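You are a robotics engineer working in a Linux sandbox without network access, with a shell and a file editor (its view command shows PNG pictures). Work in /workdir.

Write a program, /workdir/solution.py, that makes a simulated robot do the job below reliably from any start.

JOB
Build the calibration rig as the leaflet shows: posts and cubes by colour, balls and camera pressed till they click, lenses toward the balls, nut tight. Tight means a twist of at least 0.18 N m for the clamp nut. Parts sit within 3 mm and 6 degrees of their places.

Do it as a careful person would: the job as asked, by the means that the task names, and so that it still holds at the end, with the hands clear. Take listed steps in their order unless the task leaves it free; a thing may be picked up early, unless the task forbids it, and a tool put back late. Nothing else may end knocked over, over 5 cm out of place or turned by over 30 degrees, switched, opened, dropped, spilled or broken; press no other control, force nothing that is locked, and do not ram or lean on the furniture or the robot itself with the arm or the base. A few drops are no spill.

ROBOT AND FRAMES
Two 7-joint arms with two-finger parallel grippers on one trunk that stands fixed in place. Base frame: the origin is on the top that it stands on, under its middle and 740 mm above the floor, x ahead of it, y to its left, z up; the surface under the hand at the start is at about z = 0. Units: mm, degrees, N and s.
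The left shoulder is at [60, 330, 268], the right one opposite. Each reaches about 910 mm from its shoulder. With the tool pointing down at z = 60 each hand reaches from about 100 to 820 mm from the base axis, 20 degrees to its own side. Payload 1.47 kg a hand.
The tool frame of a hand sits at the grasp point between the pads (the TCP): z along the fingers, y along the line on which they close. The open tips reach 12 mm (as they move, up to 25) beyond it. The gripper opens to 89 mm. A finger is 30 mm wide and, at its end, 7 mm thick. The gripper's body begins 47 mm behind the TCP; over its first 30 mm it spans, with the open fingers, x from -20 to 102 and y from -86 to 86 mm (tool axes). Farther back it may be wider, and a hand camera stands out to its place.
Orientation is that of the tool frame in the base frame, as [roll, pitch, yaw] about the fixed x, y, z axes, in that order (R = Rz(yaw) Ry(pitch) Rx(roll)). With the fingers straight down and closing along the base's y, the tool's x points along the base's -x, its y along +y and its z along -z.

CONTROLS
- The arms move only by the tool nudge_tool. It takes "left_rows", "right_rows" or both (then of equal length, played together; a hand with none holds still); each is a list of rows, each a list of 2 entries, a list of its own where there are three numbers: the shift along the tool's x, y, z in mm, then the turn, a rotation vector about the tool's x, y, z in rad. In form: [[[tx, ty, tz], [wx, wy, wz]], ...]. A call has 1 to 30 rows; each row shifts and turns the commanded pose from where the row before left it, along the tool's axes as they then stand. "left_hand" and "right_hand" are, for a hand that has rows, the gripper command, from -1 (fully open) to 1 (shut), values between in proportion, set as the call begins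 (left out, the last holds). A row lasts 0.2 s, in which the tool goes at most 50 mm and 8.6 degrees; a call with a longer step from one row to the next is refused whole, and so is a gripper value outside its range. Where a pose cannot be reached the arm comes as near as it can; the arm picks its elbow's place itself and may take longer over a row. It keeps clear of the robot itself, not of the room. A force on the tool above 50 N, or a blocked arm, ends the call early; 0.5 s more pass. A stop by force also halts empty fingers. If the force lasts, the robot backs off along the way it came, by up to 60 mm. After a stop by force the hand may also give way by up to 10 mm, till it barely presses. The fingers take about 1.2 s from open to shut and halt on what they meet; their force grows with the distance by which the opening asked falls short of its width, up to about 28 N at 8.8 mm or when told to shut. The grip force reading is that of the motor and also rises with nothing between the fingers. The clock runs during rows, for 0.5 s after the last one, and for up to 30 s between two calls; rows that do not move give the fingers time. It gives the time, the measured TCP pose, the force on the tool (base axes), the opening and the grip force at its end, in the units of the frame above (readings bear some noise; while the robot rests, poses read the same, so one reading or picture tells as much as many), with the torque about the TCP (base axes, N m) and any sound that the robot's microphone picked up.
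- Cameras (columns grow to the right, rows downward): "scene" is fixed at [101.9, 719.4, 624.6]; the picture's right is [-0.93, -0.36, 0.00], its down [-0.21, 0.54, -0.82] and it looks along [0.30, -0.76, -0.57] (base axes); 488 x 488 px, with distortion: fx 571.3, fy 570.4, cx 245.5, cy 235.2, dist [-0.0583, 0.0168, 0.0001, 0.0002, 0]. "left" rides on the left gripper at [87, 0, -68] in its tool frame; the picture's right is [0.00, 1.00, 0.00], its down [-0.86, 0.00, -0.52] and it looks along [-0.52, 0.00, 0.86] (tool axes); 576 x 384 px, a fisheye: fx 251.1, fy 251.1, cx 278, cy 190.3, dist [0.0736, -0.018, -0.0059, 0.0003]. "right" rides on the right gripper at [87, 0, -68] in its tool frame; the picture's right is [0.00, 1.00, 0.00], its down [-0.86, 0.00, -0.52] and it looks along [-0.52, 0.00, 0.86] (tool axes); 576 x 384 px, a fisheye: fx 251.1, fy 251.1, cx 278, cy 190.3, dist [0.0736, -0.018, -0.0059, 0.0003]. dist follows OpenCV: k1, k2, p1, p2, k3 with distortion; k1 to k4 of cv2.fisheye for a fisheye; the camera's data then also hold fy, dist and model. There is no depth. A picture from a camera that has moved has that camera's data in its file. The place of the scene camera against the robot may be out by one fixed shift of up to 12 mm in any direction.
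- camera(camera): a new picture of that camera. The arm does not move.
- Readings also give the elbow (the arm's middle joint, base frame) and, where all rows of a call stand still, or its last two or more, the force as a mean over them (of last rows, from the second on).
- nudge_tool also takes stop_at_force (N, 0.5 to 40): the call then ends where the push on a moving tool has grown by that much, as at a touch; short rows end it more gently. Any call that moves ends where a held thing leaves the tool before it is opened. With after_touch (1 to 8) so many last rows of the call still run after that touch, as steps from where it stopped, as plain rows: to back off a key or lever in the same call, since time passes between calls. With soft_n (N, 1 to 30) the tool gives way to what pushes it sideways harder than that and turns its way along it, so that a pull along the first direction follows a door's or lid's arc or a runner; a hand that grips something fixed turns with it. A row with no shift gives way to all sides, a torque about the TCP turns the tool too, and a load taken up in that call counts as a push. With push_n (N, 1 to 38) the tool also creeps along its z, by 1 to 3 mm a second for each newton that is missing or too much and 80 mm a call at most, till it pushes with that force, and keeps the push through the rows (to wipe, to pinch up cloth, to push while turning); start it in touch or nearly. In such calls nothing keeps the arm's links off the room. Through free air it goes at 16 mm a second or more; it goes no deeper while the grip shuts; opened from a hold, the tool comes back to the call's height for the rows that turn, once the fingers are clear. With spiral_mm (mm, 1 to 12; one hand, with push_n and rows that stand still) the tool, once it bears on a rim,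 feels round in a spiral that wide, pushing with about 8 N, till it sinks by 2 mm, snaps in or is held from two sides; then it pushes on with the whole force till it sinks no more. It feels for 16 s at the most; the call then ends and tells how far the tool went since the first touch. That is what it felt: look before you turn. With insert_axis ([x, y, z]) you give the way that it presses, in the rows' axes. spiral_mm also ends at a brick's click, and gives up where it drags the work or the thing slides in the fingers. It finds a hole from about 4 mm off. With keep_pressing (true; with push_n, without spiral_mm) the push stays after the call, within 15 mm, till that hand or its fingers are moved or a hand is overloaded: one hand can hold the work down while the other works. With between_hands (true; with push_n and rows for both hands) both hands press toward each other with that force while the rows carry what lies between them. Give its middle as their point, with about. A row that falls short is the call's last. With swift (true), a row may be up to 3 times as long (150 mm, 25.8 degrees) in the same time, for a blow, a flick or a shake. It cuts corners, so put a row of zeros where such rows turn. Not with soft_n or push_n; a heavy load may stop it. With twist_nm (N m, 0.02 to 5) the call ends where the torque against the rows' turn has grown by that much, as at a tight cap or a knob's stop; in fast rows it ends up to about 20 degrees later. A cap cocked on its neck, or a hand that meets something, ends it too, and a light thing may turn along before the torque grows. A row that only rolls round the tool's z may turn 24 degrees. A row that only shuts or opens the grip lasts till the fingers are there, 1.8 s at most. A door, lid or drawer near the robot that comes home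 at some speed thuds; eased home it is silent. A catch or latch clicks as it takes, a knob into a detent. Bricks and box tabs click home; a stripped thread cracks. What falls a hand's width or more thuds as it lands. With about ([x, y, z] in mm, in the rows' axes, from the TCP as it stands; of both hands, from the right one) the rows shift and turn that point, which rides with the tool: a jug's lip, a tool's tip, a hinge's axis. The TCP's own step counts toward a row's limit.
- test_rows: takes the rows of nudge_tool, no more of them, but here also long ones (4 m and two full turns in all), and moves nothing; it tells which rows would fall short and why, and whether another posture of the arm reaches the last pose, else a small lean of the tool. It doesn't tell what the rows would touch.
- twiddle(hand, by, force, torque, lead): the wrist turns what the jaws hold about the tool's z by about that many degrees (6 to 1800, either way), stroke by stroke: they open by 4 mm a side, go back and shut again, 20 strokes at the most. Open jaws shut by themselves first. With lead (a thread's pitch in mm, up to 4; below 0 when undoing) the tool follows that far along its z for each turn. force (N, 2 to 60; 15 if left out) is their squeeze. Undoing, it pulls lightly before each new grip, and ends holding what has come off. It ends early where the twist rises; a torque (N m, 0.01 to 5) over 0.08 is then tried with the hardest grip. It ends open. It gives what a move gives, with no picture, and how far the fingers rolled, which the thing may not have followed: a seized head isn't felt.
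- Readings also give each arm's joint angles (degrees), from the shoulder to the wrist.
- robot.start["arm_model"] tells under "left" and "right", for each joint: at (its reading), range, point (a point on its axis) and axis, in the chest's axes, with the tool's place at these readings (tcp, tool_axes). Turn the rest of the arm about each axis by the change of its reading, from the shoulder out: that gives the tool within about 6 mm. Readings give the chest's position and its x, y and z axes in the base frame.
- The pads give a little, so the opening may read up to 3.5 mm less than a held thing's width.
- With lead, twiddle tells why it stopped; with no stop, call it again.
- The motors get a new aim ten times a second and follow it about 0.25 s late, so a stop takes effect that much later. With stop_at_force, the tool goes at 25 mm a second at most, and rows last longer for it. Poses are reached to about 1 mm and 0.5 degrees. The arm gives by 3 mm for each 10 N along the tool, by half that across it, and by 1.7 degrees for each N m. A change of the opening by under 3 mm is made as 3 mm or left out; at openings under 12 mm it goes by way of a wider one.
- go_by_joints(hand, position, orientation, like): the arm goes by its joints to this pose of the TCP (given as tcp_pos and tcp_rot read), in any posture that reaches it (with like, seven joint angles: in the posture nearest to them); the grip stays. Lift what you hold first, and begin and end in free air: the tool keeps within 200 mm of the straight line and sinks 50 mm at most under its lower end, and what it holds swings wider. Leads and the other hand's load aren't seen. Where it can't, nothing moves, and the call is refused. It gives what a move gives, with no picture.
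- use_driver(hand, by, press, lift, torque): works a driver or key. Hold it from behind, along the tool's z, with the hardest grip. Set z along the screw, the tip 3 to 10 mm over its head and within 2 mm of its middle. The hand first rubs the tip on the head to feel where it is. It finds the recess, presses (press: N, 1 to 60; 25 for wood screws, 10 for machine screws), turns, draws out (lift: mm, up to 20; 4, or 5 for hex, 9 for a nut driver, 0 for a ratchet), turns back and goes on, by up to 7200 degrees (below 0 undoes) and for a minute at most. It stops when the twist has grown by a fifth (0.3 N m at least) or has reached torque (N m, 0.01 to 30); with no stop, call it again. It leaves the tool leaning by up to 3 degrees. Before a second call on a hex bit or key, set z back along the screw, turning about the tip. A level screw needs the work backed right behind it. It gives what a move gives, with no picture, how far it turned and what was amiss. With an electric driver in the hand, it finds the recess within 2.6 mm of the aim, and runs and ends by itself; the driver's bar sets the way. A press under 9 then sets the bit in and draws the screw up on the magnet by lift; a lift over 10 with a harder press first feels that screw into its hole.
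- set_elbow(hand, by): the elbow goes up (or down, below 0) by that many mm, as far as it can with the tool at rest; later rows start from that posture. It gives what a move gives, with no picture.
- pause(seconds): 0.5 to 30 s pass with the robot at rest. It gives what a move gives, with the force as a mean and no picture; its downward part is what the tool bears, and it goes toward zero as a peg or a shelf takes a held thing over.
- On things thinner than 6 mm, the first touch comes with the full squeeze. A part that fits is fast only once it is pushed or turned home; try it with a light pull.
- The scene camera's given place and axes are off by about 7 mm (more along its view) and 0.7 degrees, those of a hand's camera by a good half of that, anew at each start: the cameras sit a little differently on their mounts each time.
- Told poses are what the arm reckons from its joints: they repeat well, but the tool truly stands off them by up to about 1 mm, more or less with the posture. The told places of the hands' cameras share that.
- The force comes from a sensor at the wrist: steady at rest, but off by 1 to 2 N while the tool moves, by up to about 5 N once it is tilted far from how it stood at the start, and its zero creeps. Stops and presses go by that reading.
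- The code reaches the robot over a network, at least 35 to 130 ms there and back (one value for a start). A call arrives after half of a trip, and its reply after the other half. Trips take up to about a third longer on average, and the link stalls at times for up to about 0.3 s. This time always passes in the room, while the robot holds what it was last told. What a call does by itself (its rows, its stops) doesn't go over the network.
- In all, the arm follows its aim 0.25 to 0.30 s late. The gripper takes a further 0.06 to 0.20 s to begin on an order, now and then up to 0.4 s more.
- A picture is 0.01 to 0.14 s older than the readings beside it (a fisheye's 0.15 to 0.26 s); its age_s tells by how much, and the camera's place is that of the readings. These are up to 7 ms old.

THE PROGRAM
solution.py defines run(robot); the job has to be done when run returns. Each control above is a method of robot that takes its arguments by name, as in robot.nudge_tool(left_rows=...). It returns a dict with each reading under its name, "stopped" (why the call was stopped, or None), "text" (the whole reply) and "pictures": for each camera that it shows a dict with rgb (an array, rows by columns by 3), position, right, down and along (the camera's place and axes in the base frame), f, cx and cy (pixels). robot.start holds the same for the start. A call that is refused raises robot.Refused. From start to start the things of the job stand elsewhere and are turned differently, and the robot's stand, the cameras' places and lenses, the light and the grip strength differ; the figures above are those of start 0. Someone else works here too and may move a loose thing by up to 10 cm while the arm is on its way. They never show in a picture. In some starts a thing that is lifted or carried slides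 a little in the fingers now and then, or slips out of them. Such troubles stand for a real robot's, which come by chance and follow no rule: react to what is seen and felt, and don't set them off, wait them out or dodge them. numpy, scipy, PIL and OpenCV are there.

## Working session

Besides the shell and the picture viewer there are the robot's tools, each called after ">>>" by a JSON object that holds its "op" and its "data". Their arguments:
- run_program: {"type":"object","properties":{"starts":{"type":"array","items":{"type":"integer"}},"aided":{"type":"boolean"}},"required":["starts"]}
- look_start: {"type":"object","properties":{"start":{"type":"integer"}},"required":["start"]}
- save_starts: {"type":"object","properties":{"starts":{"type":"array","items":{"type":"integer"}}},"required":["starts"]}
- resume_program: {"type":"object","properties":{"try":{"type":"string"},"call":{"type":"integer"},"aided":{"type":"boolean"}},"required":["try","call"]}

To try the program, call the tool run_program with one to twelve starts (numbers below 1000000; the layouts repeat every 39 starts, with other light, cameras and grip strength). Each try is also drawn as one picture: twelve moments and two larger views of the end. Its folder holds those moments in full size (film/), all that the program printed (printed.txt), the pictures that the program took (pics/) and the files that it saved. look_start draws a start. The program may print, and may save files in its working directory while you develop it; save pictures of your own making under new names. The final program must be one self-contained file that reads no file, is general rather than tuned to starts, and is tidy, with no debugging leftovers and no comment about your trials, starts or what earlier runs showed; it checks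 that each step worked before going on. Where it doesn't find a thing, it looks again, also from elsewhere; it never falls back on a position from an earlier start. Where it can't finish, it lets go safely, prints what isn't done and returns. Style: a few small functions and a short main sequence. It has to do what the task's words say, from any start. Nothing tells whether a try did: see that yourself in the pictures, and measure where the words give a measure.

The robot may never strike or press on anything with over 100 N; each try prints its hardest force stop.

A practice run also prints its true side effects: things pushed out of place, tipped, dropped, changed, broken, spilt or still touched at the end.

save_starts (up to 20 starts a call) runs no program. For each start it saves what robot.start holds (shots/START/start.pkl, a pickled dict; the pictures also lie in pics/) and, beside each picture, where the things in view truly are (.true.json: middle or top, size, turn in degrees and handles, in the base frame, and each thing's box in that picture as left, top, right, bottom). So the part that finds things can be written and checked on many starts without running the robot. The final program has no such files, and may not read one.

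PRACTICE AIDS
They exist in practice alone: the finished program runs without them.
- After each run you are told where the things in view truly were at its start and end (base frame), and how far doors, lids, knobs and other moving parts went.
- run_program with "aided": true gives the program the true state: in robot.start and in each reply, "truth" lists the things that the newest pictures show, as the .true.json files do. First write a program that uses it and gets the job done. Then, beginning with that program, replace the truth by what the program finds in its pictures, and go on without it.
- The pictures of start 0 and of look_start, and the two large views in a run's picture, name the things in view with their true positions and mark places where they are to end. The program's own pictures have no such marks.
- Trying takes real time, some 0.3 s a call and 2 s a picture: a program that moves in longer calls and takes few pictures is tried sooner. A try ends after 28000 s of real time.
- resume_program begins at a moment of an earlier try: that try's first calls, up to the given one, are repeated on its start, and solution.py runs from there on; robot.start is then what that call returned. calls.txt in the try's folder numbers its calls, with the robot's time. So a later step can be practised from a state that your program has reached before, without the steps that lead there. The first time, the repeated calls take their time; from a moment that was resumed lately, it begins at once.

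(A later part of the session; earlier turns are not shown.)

```bash
cd /workdir && ls && wc -l src/*.py && cat build.sh sm.sh lg.sh keep.sh && cat drop.py
```

```text
__pycache__
build.sh
c1.py
c2.py
cal0.pkl
dev.py
drop.py
e1.py
e2.py
e3.py
e4.py
e4lib.py
e5.py
e6.py
ed.py
g1.py
g2.py
g3.py
g4.py
g5.py
h1.py
h2.py
h3.py
h4.py
k1.py
k2.py
k3.py
k4.py
k5.py
k6.py
k7.py
k8.py
k9.py
keep.sh
lg.sh
lib0.py
m1.py
meas.py
mont.py
n1.py
n2.py
pics
res.py
runs
s1.py
shots
sim.py
simall.sh
sm.sh
solution.py
src
src_bak020
src_bak021
start0
t1.py
t2.py
t3.py
t4.py
t5.py
t6.py
t7.py
t8.py
t9.py
tmp
tr.py
v.py
x1.py
x2.py
  259 src/a_shapes.py
  208 src/b_vision.py
  338 src/c_plan.py
  130 src/d_robot.py
  340 src/e_bench.py
  252 src/f_job.py
   81 src/z_debug.py
 1608 total
cd /workdir; if [ "$1" = final ]; then cat src/[a-y]_*.py > solution.py; else cat src/[a-y]_*.py src/z_debug.py $1 > solution.py; fi; python -m py_compile solution.py; date
# usage: sh sm.sh NNN ; one-line-per-event summary of the unusual events of a batch
for d in runs/$1_*; do r=${d#runs/}; echo "== $r $(tail -1 $d/log.txt | awk '{print $1}')s"; sh lg.sh $r 'INSTALL|DROP|PRINT|FELT|INSERT.*False|SEATED.*False|VIA' 200 | awk '
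/INSTALL/{cur=$3 ($4 ~ /^[0-9]/ ? $4 : substr($4,1,1) $5); shown=0; next}
/FELT probes 1 /{next}
{ if(!shown){printf "%s%s:", (any++?"\n":""), cur; shown=1}
  if($2=="FELT") printf " %s%s",$3,$4; else if($2=="DROP") printf " D"; else if($2=="PLAN") printf " via"; else if($2=="INSERT") printf " MISS"; else if($2=="SEATED") printf " unseen"; else {$1="";$2=""; sub(/^[^:]*: /,""); printf " [%s]",substr($0,1,70)} }
END{print ""}' | tr '\n' ';' | fold -w 4000; echo; done
# usage: sh lg.sh run [regex to keep] ; compact log
grep -v '^ *[0-9]*   #' runs/$1/log.txt | grep -E "${2:-.}" | sed -E 's/ +/ /g; s/\[ /[/g; s/ \]/]/g; s/-0\. /0 /g; s/-0\.\]/0]/g; s/\. / /g; s/\.\]/]/g; s/truth-est/T/; s/off\(tool axes\)/off/' | cut -c1-${3:-150}
for d in runs/$1_*; do [ -d $d/pics ] && mv $d/pics $d/mypics; done; true
_rnd = np.random.default_rng()
def _arm_drop(r, b, arms, bench, kind, plan, views):
    key = (kind.name, len(bench.missing(kind)))
    if key not in _G and _rnd.random() < (0.5 if kind is BALL or kind in POSTS else 0.75): _G['drop'] = int(_rnd.integers(2, 16))
    _G[key] = 1
_wrap('pick', None, _arm_drop)
_wrap('insert', lambda *a: _G.pop('drop', 0))
_nudge = Arms.nudge
def _dropping(s, rows, **k):
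    if s.load is None: _G.pop('drop', 0)
    if 'drop' in _G and not k:
        n = _G.pop('drop')
        if n <= len(rows):
            _nudge(s, rows[:n]); LOG('DROP at', s.tool()[:3, 3]); s.set_opening(s.read('width') + 8); s.set_opening(0)
            rows = rows[n:] or [STILL]
        else: _G['drop'] = n - len(rows)
    return _nudge(s, rows, **k)
Arms.nudge = _dropping
def build_step(arms, bench, kinds):
    for attempts in (range(5), range(5, 8)):
        for kind in kinds:
            for index in bench.missing(kind):
                below = [o for o, i in bench.built if norm((o.seats[i] - kind.seats[index])[:2, 3]) < 1]
                if kind in (BALL, BRACKET) and not below or kind in (NUT, CAMERA) and bench.missing(ORDER[ORDER.index(kind) - 1]): continue
                install(arms, bench, kind, index, attempts)
    if kinds == [CAMERA] and any(bench.missing(k) for k in ORDER): raise Setback('test')
```

```bash
cd /workdir && cat src/a_shapes.py src/b_vision.py
```

```text
"""Builds the calibration rig: mast, cubes, posts, balls, bracket, nut, camera.

Parts are found by matching their shapes to the pictures of the hand cameras. Grips are chosen
against a height map of the bench. Lengths are mm, angles degrees, poses 4 x 4 matrices.
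"""
from contextlib import contextmanager, suppress
from dataclasses import dataclass, replace
from functools import cached_property, lru_cache
from itertools import product

import cv2
import numpy as np
from scipy.ndimage import map_coordinates, maximum_filter1d
from scipy.optimize import least_squares
from scipy.spatial import ConvexHull, cKDTree
from scipy.spatial.transform import Rotation


# ---------------------------------------------------------------- geometry

UP = np.array([0.0, 0.0, 1.0])


def pose(x=0, y=0, z=0, yaw=0, pitch=0, roll=0):
    frame = np.eye(4)
    frame[:3, :3] = Rotation.from_euler("xyz", [roll, pitch, yaw], degrees=True).as_matrix()
    frame[:3, 3] = x, y, z
    return frame


def motion(steps):
    """The poses for rows of three shifts and a rotation vector."""
    steps = np.asarray(steps, float)
    frames = np.tile(np.eye(4), steps.shape[:-1] + (1, 1))
    frames[..., :3, :3] = Rotation.from_rotvec(steps[..., 3:], degrees=True).as_matrix()
    frames[..., :3, 3] = steps[..., :3]
    return frames


def carry(frames, points):
    return np.asarray(points, float) @ np.swapaxes(frames[..., :3, :3], -1, -2) + frames[..., None, :3, 3]


def dot(a, b):
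    return (a * b).sum(-1)


def norm(vectors):
    return np.linalg.norm(vectors, axis=-1)


def unit(vectors):
    return vectors / (norm(vectors)[..., None] + 1e-9)


def across(vectors, axes):
    """The direction of what is left of the vectors at right angles to the axes."""
    return unit(vectors - axes * dot(vectors, axes)[..., None])


def angle(a, b):
    return np.degrees(np.arccos(np.clip(dot(unit(a), unit(b)), -1, 1)))


def directions(count):
    height = np.linspace(-1, 1, 2 * count + 1)[1::2]
    turn, ring = 2.39996 * np.arange(count), np.sqrt(1 - height ** 2)
    return np.stack([ring * np.cos(turn), ring * np.sin(turn), height], 1)


# ---------------------------------------------------------------- shapes

HUES = dict(red=2, orange=23, yellow=42, green=131, blue=220, purple=270)
COLOURS = [*HUES, "groove", "dark", "grey", "white", "any"]
SIGHTS = cKDTree(directions(240))
EDGES, FACES = 64, 32


@dataclass
class Solid:
    """A convex piece of one colour."""
    corners: np.ndarray
    colour: str = "any"

    def at(self, frame):
        return Solid(carry(frame, self.corners), self.colour)

    @cached_property
    def hull(self):
        return ConvexHull(self.corners)

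    @cached_property
    def planes(self):
        return np.unique(self.hull.equations.round(5), axis=0)

    def hides(self, points, eye):
        rate = (eye - points) @ self.planes[:, :3].T + 1e-9
        crossing = -(points @ self.planes[:, :3].T + self.planes[:, 3] + 0.02) / rate
        return np.where(rate < 0, crossing, 0).max(1) < np.where(rate > 0, crossing, 1).min(1)

    def edge_samples(self, spacing):
        """Rows of point, direction and the normals of the faces on either side."""
        normals = self.hull.equations[:, :3]
        for (face, k), other in np.ndenumerate(self.hull.neighbors):
            a, b = self.corners[np.delete(self.hull.simplices[face], k)]
            if face < other and normals[face] @ normals[other] < 0.99999 and norm(b - a) > 0.8:
                for t in np.linspace(0, 1, 2 * int(norm(b - a) / spacing + 1) + 1)[1::2]:
                    yield [*a + t * (b - a), *unit(b - a), *normals[face], *normals[other], -1]

    def face_samples(self, spacing):
        random = np.random.default_rng(0)
        faces = self.corners[self.hull.simplices]
        area = norm(np.cross(faces[:, 1] - faces[:, 0], faces[:, 2] - faces[:, 0]))
        for face in random.choice(len(faces), int(4 * area.sum() ** 0.5 / spacing), p=area / area.sum()):
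            normal = self.hull.equations[face, :3]
            yield [*random.dirichlet([2, 2, 2]) @ faces[face], 0, 0, 0, *normal, *normal, COLOURS.index(self.colour)]


def box(x, y, z, colour="any"):
    """A block; each side is given by its two ends or by half its length."""
    return Solid(np.array(list(product(*[(-s, s) if np.isscalar(s) else s for s in (x, y, z)])), float), colour)


def rod(radius, z, colour="any", sides=20):
    turns = np.arange(sides) * 2 * np.pi / sides
    return Solid(np.array([(radius * np.cos(t), radius * np.sin(t), end) for t in turns for end in z]), colour)


class Shape:
    """Convex pieces, the main body first, with sample points on their edges and faces."""

    def __init__(self, solids, spacing=3.0, middle=None):
        self.solids = solids
        self.corners = np.vstack([solid.corners for solid in solids])
        self.middle = np.array(middle or (self.corners.min(0) + self.corners.max(0)) / 2)
        self.radius = norm(self.corners - self.middle).max()
        rows = np.array([row for s in solids for row in (*s.edge_samples(spacing), *s.face_samples(spacing))])
        self.points, self.along, self.colour = rows[:, :3], rows[:, 3:6], rows[:, 12].astype(int)
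        self.normals = rows[:, 6:9], rows[:, 9:12]

    @cached_property
    def mark(self):
        """The second piece, which tells the body's ends apart."""
        return Shape(self.solids[1:2], 1.0)

    def centre(self, frames):
        return carry(frames, [self.middle])[..., 0, :]

    def moved(self, frames, steps):
        """The frames after steps about the shape's middle."""
        shift = motion(steps)
        result = shift @ frames
        result[..., :3, 3] += self.centre(frames) + shift[..., :3, 3] - self.centre(result)
        return result

    def visible(self, eye):
        """The samples that show well from there, and how squarely; of a round surface's edges, the outline only."""
        first, second = [dot(unit(eye - self.points), normal) for normal in self.normals]
        smooth = (dot(*self.normals) > 0.8) & (self.colour < 0)
        facing = np.where(smooth, first * second < 0, np.maximum(first, second))
        shown = np.flatnonzero(facing > 0.15)
        for solid in self.solids:
            shown = shown[~solid.hides(self.points[shown], eye)]
        return shown, facing[shown]

    @cached_property
    def aspects(self):
        """For each line of sight, a fixed number of edge samples and of face samples."""
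        shown = [self.visible(self.middle + (140 + 2 * self.radius) * sight) for sight in SIGHTS.data]
        return np.block([[self.select(samples, facing * (self.colour[samples] < 0), EDGES),
                          self.select(samples, facing * (self.colour[samples] >= 0), FACES)] for samples, facing in shown])

    def select(self, samples, weights, count):
        """An even choice of the samples in which the rarer colours get a larger share."""
        share = np.cumsum(weights * np.bincount(self.colour[samples] + 1)[self.colour[samples] + 1] ** -0.6)
        return samples[np.searchsorted(share, (np.arange(count) + 0.5) * share[-1] / count)]


def lowest(shape, frame):
    return carry(frame, shape.corners)[:, 2].min()


SOCKETS = dict(red=[(113, 40), (-25, -58)], yellow=[(-25, 58), (45, -58)], blue=[(45, 58), (113, -40)])
PEGS = dict(orange=(-90, 56), green=(-90, -56))
POST_LENGTH = dict(blue=86, yellow=66, red=46)
MAST_X, PLATE_TOP = -108, 12


def base_shape():
    solids = [box(134.6, 79.6, (0, 12), "dark"), box(15.1, 15.1, (12, 34), "grey").at(pose(MAST_X))]
    solids += [box(6, 6, (11.9, 12.3), "white").at(pose(12 * i - 8, 12 * j - 18))
               for i in range(7) for j in range(4) if (i + j) % 2 == 0]
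    solids += [rod(11.2, (12, 26), colour).at(pose(*xy)) for colour in SOCKETS for xy in SOCKETS[colour]]
    for colour, xy in PEGS.items():
        solids += [s.at(pose(*xy)) for s in (box(14.2, 14.2, (11.9, 12.6), colour), box(5, 5, (12, 26), colour))]
    return Shape(solids, 5.0)


SHEET = pose(z=5, yaw=-90, roll=60)


def leaflet_shape():
    """The lowest strip of the leaning sheet, with its two pictures of the rig."""
    sketch = np.array([(*xy, z) for xy in ((-153, 32), (-74, 11), (-52, 40), (-125, 57)) for z in (0, 0.3)])
    marks = [box(210, (0, 93), (-0.5, 0), "white"), box((42, 157), (11, 78), (0, 0.3), "dark"), Solid(sketch, "dark")]
    return Shape([solid.at(SHEET) for solid in marks], 8.0)


def mast_shape():
    stripes = [box((9.9, 10.2), 3, (2, 108), "groove").at(pose(yaw=yaw)) for yaw in range(0, 360, 90)]
    return Shape([box(10, 10, (0, 110), "grey"), rod(3, (110, 126), "grey", 12), *stripes])


def post_shape(colour):
    length = POST_LENGTH[colour]
    return Shape([rod(6, (0, length), colour), rod(2.2, (length, length + 6), sides=12)])


def ball_shape():
    return Shape([Solid(12.1 * directions(200) + 20 * UP, "white"), rod(7, (0, 12), "dark", 14)], middle=(0, 0, 20))


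def cube_shape(colour):
    tag = [box(12.2, 12.2, (16.9, 17.1), "dark"), box(7.5, 7.5, (17, 17.2), "grey"), box(2.8, 2.8, (17, 17.3), "dark")]
    faces = [pose(z=17)] + [pose(z=17, yaw=yaw, pitch=90) for yaw in range(0, 360, 90)]
    return Shape([box(17, 17, (0, 34), colour), box(5.3, 5.3, (-0.1, 0.1), colour), *[s.at(f) for f in faces for s in tag]])


def bracket_shape():
    below = [box((46, 52), 12, (0, 8)), box(13.5, 13.5, (0, 8), "purple"), box(10.5, 10.5, (-0.1, 0.1), "purple")]
    above = [box((24.5, 55.5), 26.5, (14, 18), "purple"), box((27.5, 52.5), 23.5, (17.9, 18.1), "purple")]
    return Shape([box((-16, 58), 28, (8, 14), "purple"), *below, *above, rod(3.5, (13.9, 14.1), "dark")])


def nut_shape():
    return Shape([rod(14.5, (4, 17), "dark", 8), rod(8.7, (0, 4), "yellow"), rod(3, (-0.1, 17.1), "dark", 12)])


def camera_shape():
    lenses = [rod(5.5, (12, 16), "dark").at(pose(0, y, 17, pitch=90)) for y in (-12, 12)]
    return Shape([box(12, 23, (0, 30), "white"), box((11.9, 12.3), 20, (8, 26), "dark"), *lenses], middle=(0, 0, 15))


def tip_reach(width):
    """How far the finger tips stand out beyond the TCP at this opening."""
    return np.sqrt(55 ** 2 - (width / 2 - 9) ** 2) - 30


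def fingers(width):
    inner, tip = width / 2, tip_reach(width)
    link = Solid(np.vstack([box(9, (inner + 5, inner + 26), (tip - 60, tip - 40)).corners,
                            box(9, (10, 52 + 0.85 * inner), (-80, tip - 69)).corners]))
    finger = [box(15, (inner, inner + 7), (tip - 12, tip)), box(15, (inner, inner + 13), (tip - 62, tip - 12)), link]
    return [solid.at(pose(yaw=yaw)) for yaw in (0, 180) for solid in finger]


LENS = pose(87, 0, -68, yaw=90, roll=-31.2)
HAND = [box((-20, 28), 52, (-100, -47)), box(38, 52, (-146, -100)), box((-57, -33), 16, (-119, -79)),
        box((73, 108), 14, (-98, -61)), box((38, 85), 14, (-125, -88)), rod(46, (-290, -146), sides=12)]


# ---------------------------------------------------------------- vision

BINS = 8
ON_TABLE = np.array([1, 1, 0, 0, 0, 1.0])


def ramp(values, zero, one):
    return np.clip((values - zero) / (one - zero), 0, 1)


def spread(image, radius):
    return cv2.dilate(image, cv2.getStructuringElement(cv2.MORPH_ELLIPSE, (2 * radius + 1,) * 2))


class Camera:
    """What a hand camera makes of the bench's grey, and how it sits off its told place."""

    def __init__(self, picture):
        self.grey = np.median(picture["rgb"][:150, 90:480].reshape(-1, 3), 0).astype(np.float32)
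        self.mount = np.eye(4)


class View:
    """One picture of a hand camera; in the hand's own shade, white may look dark."""

    def __init__(self, picture, camera, opening, shaded=False):
        self.picture, self.camera, self.shaded, self.maps = picture, camera, shaded, {}
        self.told = np.eye(4)
        self.told[:3] = np.transpose([picture[key] for key in ("right", "down", "along", "position")])
        self.rgb = cv2.GaussianBlur(picture["rgb"] / camera.grey, (0, 0), 0.8)
        self.open = np.zeros(self.rgb.shape[:2], np.uint8)
        cv2.circle(self.open[2:335, 2:-2], (int(picture["cx"]), int(picture["cy"])), 275, 1, -1)
        self.blinds = []
        self.cover(fingers(opening), self.told @ np.linalg.inv(LENS))

    def eye(self):
        return (self.told @ self.camera.mount)[:3, 3]

    def project(self, points, change=np.eye(4)):
        frame, lens = self.told @ self.camera.mount @ change, self.picture
        x, y, z = np.moveaxis((points - frame[:3, 3]) @ frame[:3, :3], -1, 0).astype(np.float32)
        aside = np.hypot(x, y) + 1e-6
        tilt = np.minimum(np.arctan2(aside, z), 1.5)
        scale = tilt * np.polyval(np.float32([*lens["dist"][::-1], 1]), tilt * tilt) / aside
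        return np.stack([lens["cx"] + lens["f"] * scale * x, lens["cy"] + lens["fy"] * scale * y], -1)

    def cells(self, pixels):
        rows, columns = self.open.shape
        return (np.clip(pixels[..., 1] + 0.5, 0, rows - 1).astype(int),
                np.clip(pixels[..., 0] + 0.5, 0, columns - 1).astype(int))

    def shows(self, points):
        return self.open[self.cells(self.project(points))] > 0

    def cover(self, solids, frame):
        """Leaves out of all searches what these solids hide."""
        for solid in solids:
            self.blinds.append(solid.at(frame))
            cv2.fillConvexPoly(self.open, cv2.convexHull(self.project(self.blinds[-1].corners).astype(np.int32)), 0)
        self.maps.clear()

    @cached_property
    def features(self):
        """Picture layers: edges by their direction, then one for each colour."""
        dx, dy = [cv2.Sobel(np.log(self.rgb + 0.3), -1, *order, scale=1 / 8) for order in ((1, 0), (0, 1))]
        strength = np.sqrt((dx * dx + dy * dy).mean(2))
        slope = np.arctan2(2 * dot(dx, dy), dot(dx, dx) - dot(dy, dy)) / 2
        crest = cv2.Canny(*[(1e4 * strength * f(slope)).astype(np.int16) for f in (np.cos, np.sin)], 1, 1, L2gradient=True)
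        grain = np.median(strength[self.open > 0])
        edge = (crest > 0) * ramp(strength, 1.5 * grain, 3 * grain + 0.008)
        layers = [edge * ramp(np.cos(2 * slope - 2 * np.pi * k / BINS), 0.45, 0.85) for k in range(BINS)]
        hue, depth, value = cv2.split(cv2.cvtColor(self.rgb, cv2.COLOR_RGB2HSV))
        plain = ramp(depth * value / (value + 0.1), 0.28, 0.15)
        layers += [(1 - plain) * ramp(abs((hue - own + 180) % 360 - 180), 13 + own / 20, 7) for own in HUES.values()]
        layers += [ramp(value / cv2.blur(value + 0.01, (17, 17)), 0.95, 0.85)]
        layers += [ramp(value, 0.8, 0.55), plain, plain * ramp(value + self.shaded, 0.35, 0.75), plain * 0 + 1]
        return (np.stack(layers) * 255).astype(np.uint8)

    def evidence(self, slack):
        """What a sample earns at each pixel if it may be that many pixels off; edges in clutter earn less."""
        if slack not in self.maps:
            near = np.stack([spread(layer, slack) for layer in self.features]) / np.float32(2.55)
            near[:BINS] -= [cv2.blur(layer, (10 * slack + 31,) * 2) * 0.8 + 12 for layer in near[:BINS]]
            near[BINS:] -= np.array([60] * len(HUES) + [45, 85, 100, 100, 100])[:, None, None]
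            self.maps[slack] = (near * self.open).astype(np.int8)
        return self.maps[slack]


def earnings(shape, samples, frames, view, slack):
    """What each of these samples earns in the picture, and whether the picture covers it."""
    start, end = [view.project(carry(frames, shape.points[samples] + k * shape.along[samples])) for k in (0, 1)]
    slope = np.round(np.arctan2((end - start)[..., 0], (start - end)[..., 1]) * BINS / np.pi).astype(int) % BINS
    layers, cells = np.where(shape.colour[samples] < 0, slope, BINS + shape.colour[samples]), view.cells(start)
    return view.evidence(slack)[(layers, *cells)] / 100, view.open[cells]


def view_score(shape, frames, view, slack):
    """How well the picture agrees with the shape at each frame, and how much of the shape it shows."""
    sight = view.eye() - shape.centre(frames)
    aspect = SIGHTS.query(unit(np.einsum("nij,ni->nj", frames[:, :3, :3], sight)))[1]
    pixels = 2 ** np.clip(np.round(np.log2(slack * view.picture["f"] / np.median(norm(sight)))), 0, 3)
    earned, shown = earnings(shape, shape.aspects[aspect], frames, view, int(pixels))
    return earned[:, :EDGES].mean(1) + earned[:, EDGES:].mean(1), shown.mean(1)


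def mark_score(shape, frame, view):
    """What the picture says for or against the shape's mark being there; nothing if the mark is hidden."""
    eye = carry(np.linalg.inv(frame), [view.eye()])[0]
    shown, facing = shape.mark.visible(eye)
    facing[shape.solids[0].hides(shape.mark.points[shown], eye)] = 0
    return facing @ earnings(shape.mark, shown, frame, view, 1)[0]


def score(shape, frames, views, slack=0.7):
    """How well the three nearest views agree with the shape at each frame."""
    centres, used = shape.centre(frames), min(len(views), 3)
    nearness = np.array([(view.shows(centres) + 0.2) / norm(centres - view.eye()) ** 2 for view in views])
    weights = nearness / nearness.max(0) * (nearness >= np.sort(nearness, 0)[-used])
    earned, shown = np.zeros((2, len(frames)))
    for view, weight in zip(views, weights):
        for batch in filter(len, np.array_split(np.flatnonzero(weight), len(frames) // 1000 + 1)):
            gain, share = view_score(shape, frames[batch], view, slack)
            earned[batch] += weight[batch] * gain
            shown[batch] += weight[batch] * share
    return earned / np.maximum(shown + 0.2 * used, 0.8)


def leaders(shape, frames, scores, count, apart):
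    """The best frames that differ from one another."""
    order = np.argsort(-scores)[:60 * count]
    marks = carry(frames[order], shape.middle + shape.radius * np.eye(3) / 2).reshape(len(order), -1)
    chosen = []
    while len(order) and len(chosen) < count:
        chosen.append(order[0])
        other = norm(marks - marks[0]) > 2 * apart
        order, marks = order[other], marks[other]
    return frames[chosen]


def search(shape, frames, views, slack, freedom=ON_TABLE, count=16):
    """Narrows frames that are up to slack off down to the best few, best first."""
    random = np.random.default_rng(0)
    stride = freedom * np.repeat([1, 70 / min(shape.radius, 100)], 3)
    frames = leaders(shape, frames, score(shape, frames, views, slack), count, 2 * slack)
    while slack > 0.7:
        steps = random.uniform(-1, 1, (len(frames) * 40, 6)) * stride * slack
        steps[::40] = 0
        trials = shape.moved(np.repeat(frames, 40, 0), steps)
        slack *= 0.6
        scores = score(shape, trials, views, slack).reshape(-1, 40)
        frames = trials[40 * np.arange(len(frames)) + scores.argmax(1)][np.argsort(-scores.max(1))]
    return frames


def edge_marks(shape, frame, view, reach):
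    """The shape's edge points, with their normals in the picture and where along these an edge lies."""
    shown, _ = shape.visible(carry(np.linalg.inv(frame), [view.eye()])[0])
    shown = shown[shape.colour[shown] < 0]
    for solid in view.blinds:
        shown = shown[~solid.hides(carry(frame, shape.points[shown]), view.eye())]
    start = view.project(carry(frame, shape.points[shown]))
    normal = unit(view.project(carry(frame, shape.points[shown] + shape.along[shown])) - start)[:, ::-1] * (1, -1)
    offsets = np.arange(-reach - 0.75, reach + 1, 0.5)
    line = start[:, None] + normal[:, None] * offsets[:, None].astype(np.float32)
    profile = np.stack([map_coordinates(layer, line.T[::-1], order=1, cval=np.nan).T for layer in cv2.split(view.rgb)], -1)
    rise = np.nan_to_num(norm(np.diff(profile, axis=1)) / (profile.mean((1, 2))[:, None] + 0.3))
    rise = (rise + np.roll(rise, 1, 1) + np.roll(rise, -1, 1)) / 3
    before, here, after, middles = rise[:, :-2], rise[:, 1:-1], rise[:, 2:], offsets[1:-2] + 0.25
    merit = (here > before) * (here >= after) * np.sqrt(ramp(here, 0.01, 0.15)) * np.exp(-(middles / reach) ** 2)
    best = np.arange(len(shown)), merit.argmax(1)
    offset = middles[best[1]] + 0.25 * (before - after)[best] / np.minimum((before + after - 2 * here)[best], -1e-6)
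    weight = ramp(merit[best], 0, 0.5)
    return shape.points[shown], normal, dot(start, normal) + np.clip(offset, -reach, reach), weight


def fit(shape, frame, views, leeway, reach=3):
    """Moves the frame, within about the leeway, till the shape's edges lie on those seen."""
    def misses(trial):
        moved = shape.moved(frame, trial * leeway)
        return np.concatenate([dot(view.project(carry(moved, points)), normal) - edge
                               for view, (points, normal, edge, _) in zip(views, marks)])

    values = np.zeros(6)
    for span in (reach, reach, 2, 2):
        marks = [edge_marks(shape, shape.moved(frame, values * leeway), view, span) for view in views]
        miss, step = misses(values), np.zeros(6)
        slopes = np.stack([(misses(values + nudge) - miss) / 0.1 for nudge in 0.1 * np.eye(6)], 1)
        for _ in range(5):
            weight = np.concatenate([mark[3] for mark in marks]) / (1 + ((miss + slopes @ step) * 2 / span) ** 2) ** 2
            step = -np.linalg.solve((slopes.T * weight) @ slopes + np.eye(6), (slopes.T * weight) @ miss + values)
        values = values + step
    return shape.moved(frame, values * leeway)


def fit_mount(shape, frames, views):
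    """The camera's mount and the one frame that explain where the shape appears in each view."""
    points = [shape.corners[view.shows(carry(frame, shape.corners))] for frame, view in zip(frames, views)]

    def misses(values):
        common, change = frames[0] @ motion(values[6:]), motion(values[:6])
        pixels = [(view.project(carry(common, shown), change) - view.project(carry(frame, shown))).ravel()
                  for frame, view, shown in zip(frames, views, points)]
        return np.concatenate([*pixels, values[:6] * np.repeat([0.5, 5], 3), common[2, [0, 1, 3]] * (3000, 3000, 10)])

    values = least_squares(lambda x: misses(x - 10), np.full(12, 10.0), diff_step=1e-3).x - 10
    return views[0].camera.mount @ motion(values[:6]), frames[0] @ motion(values[6:])
```

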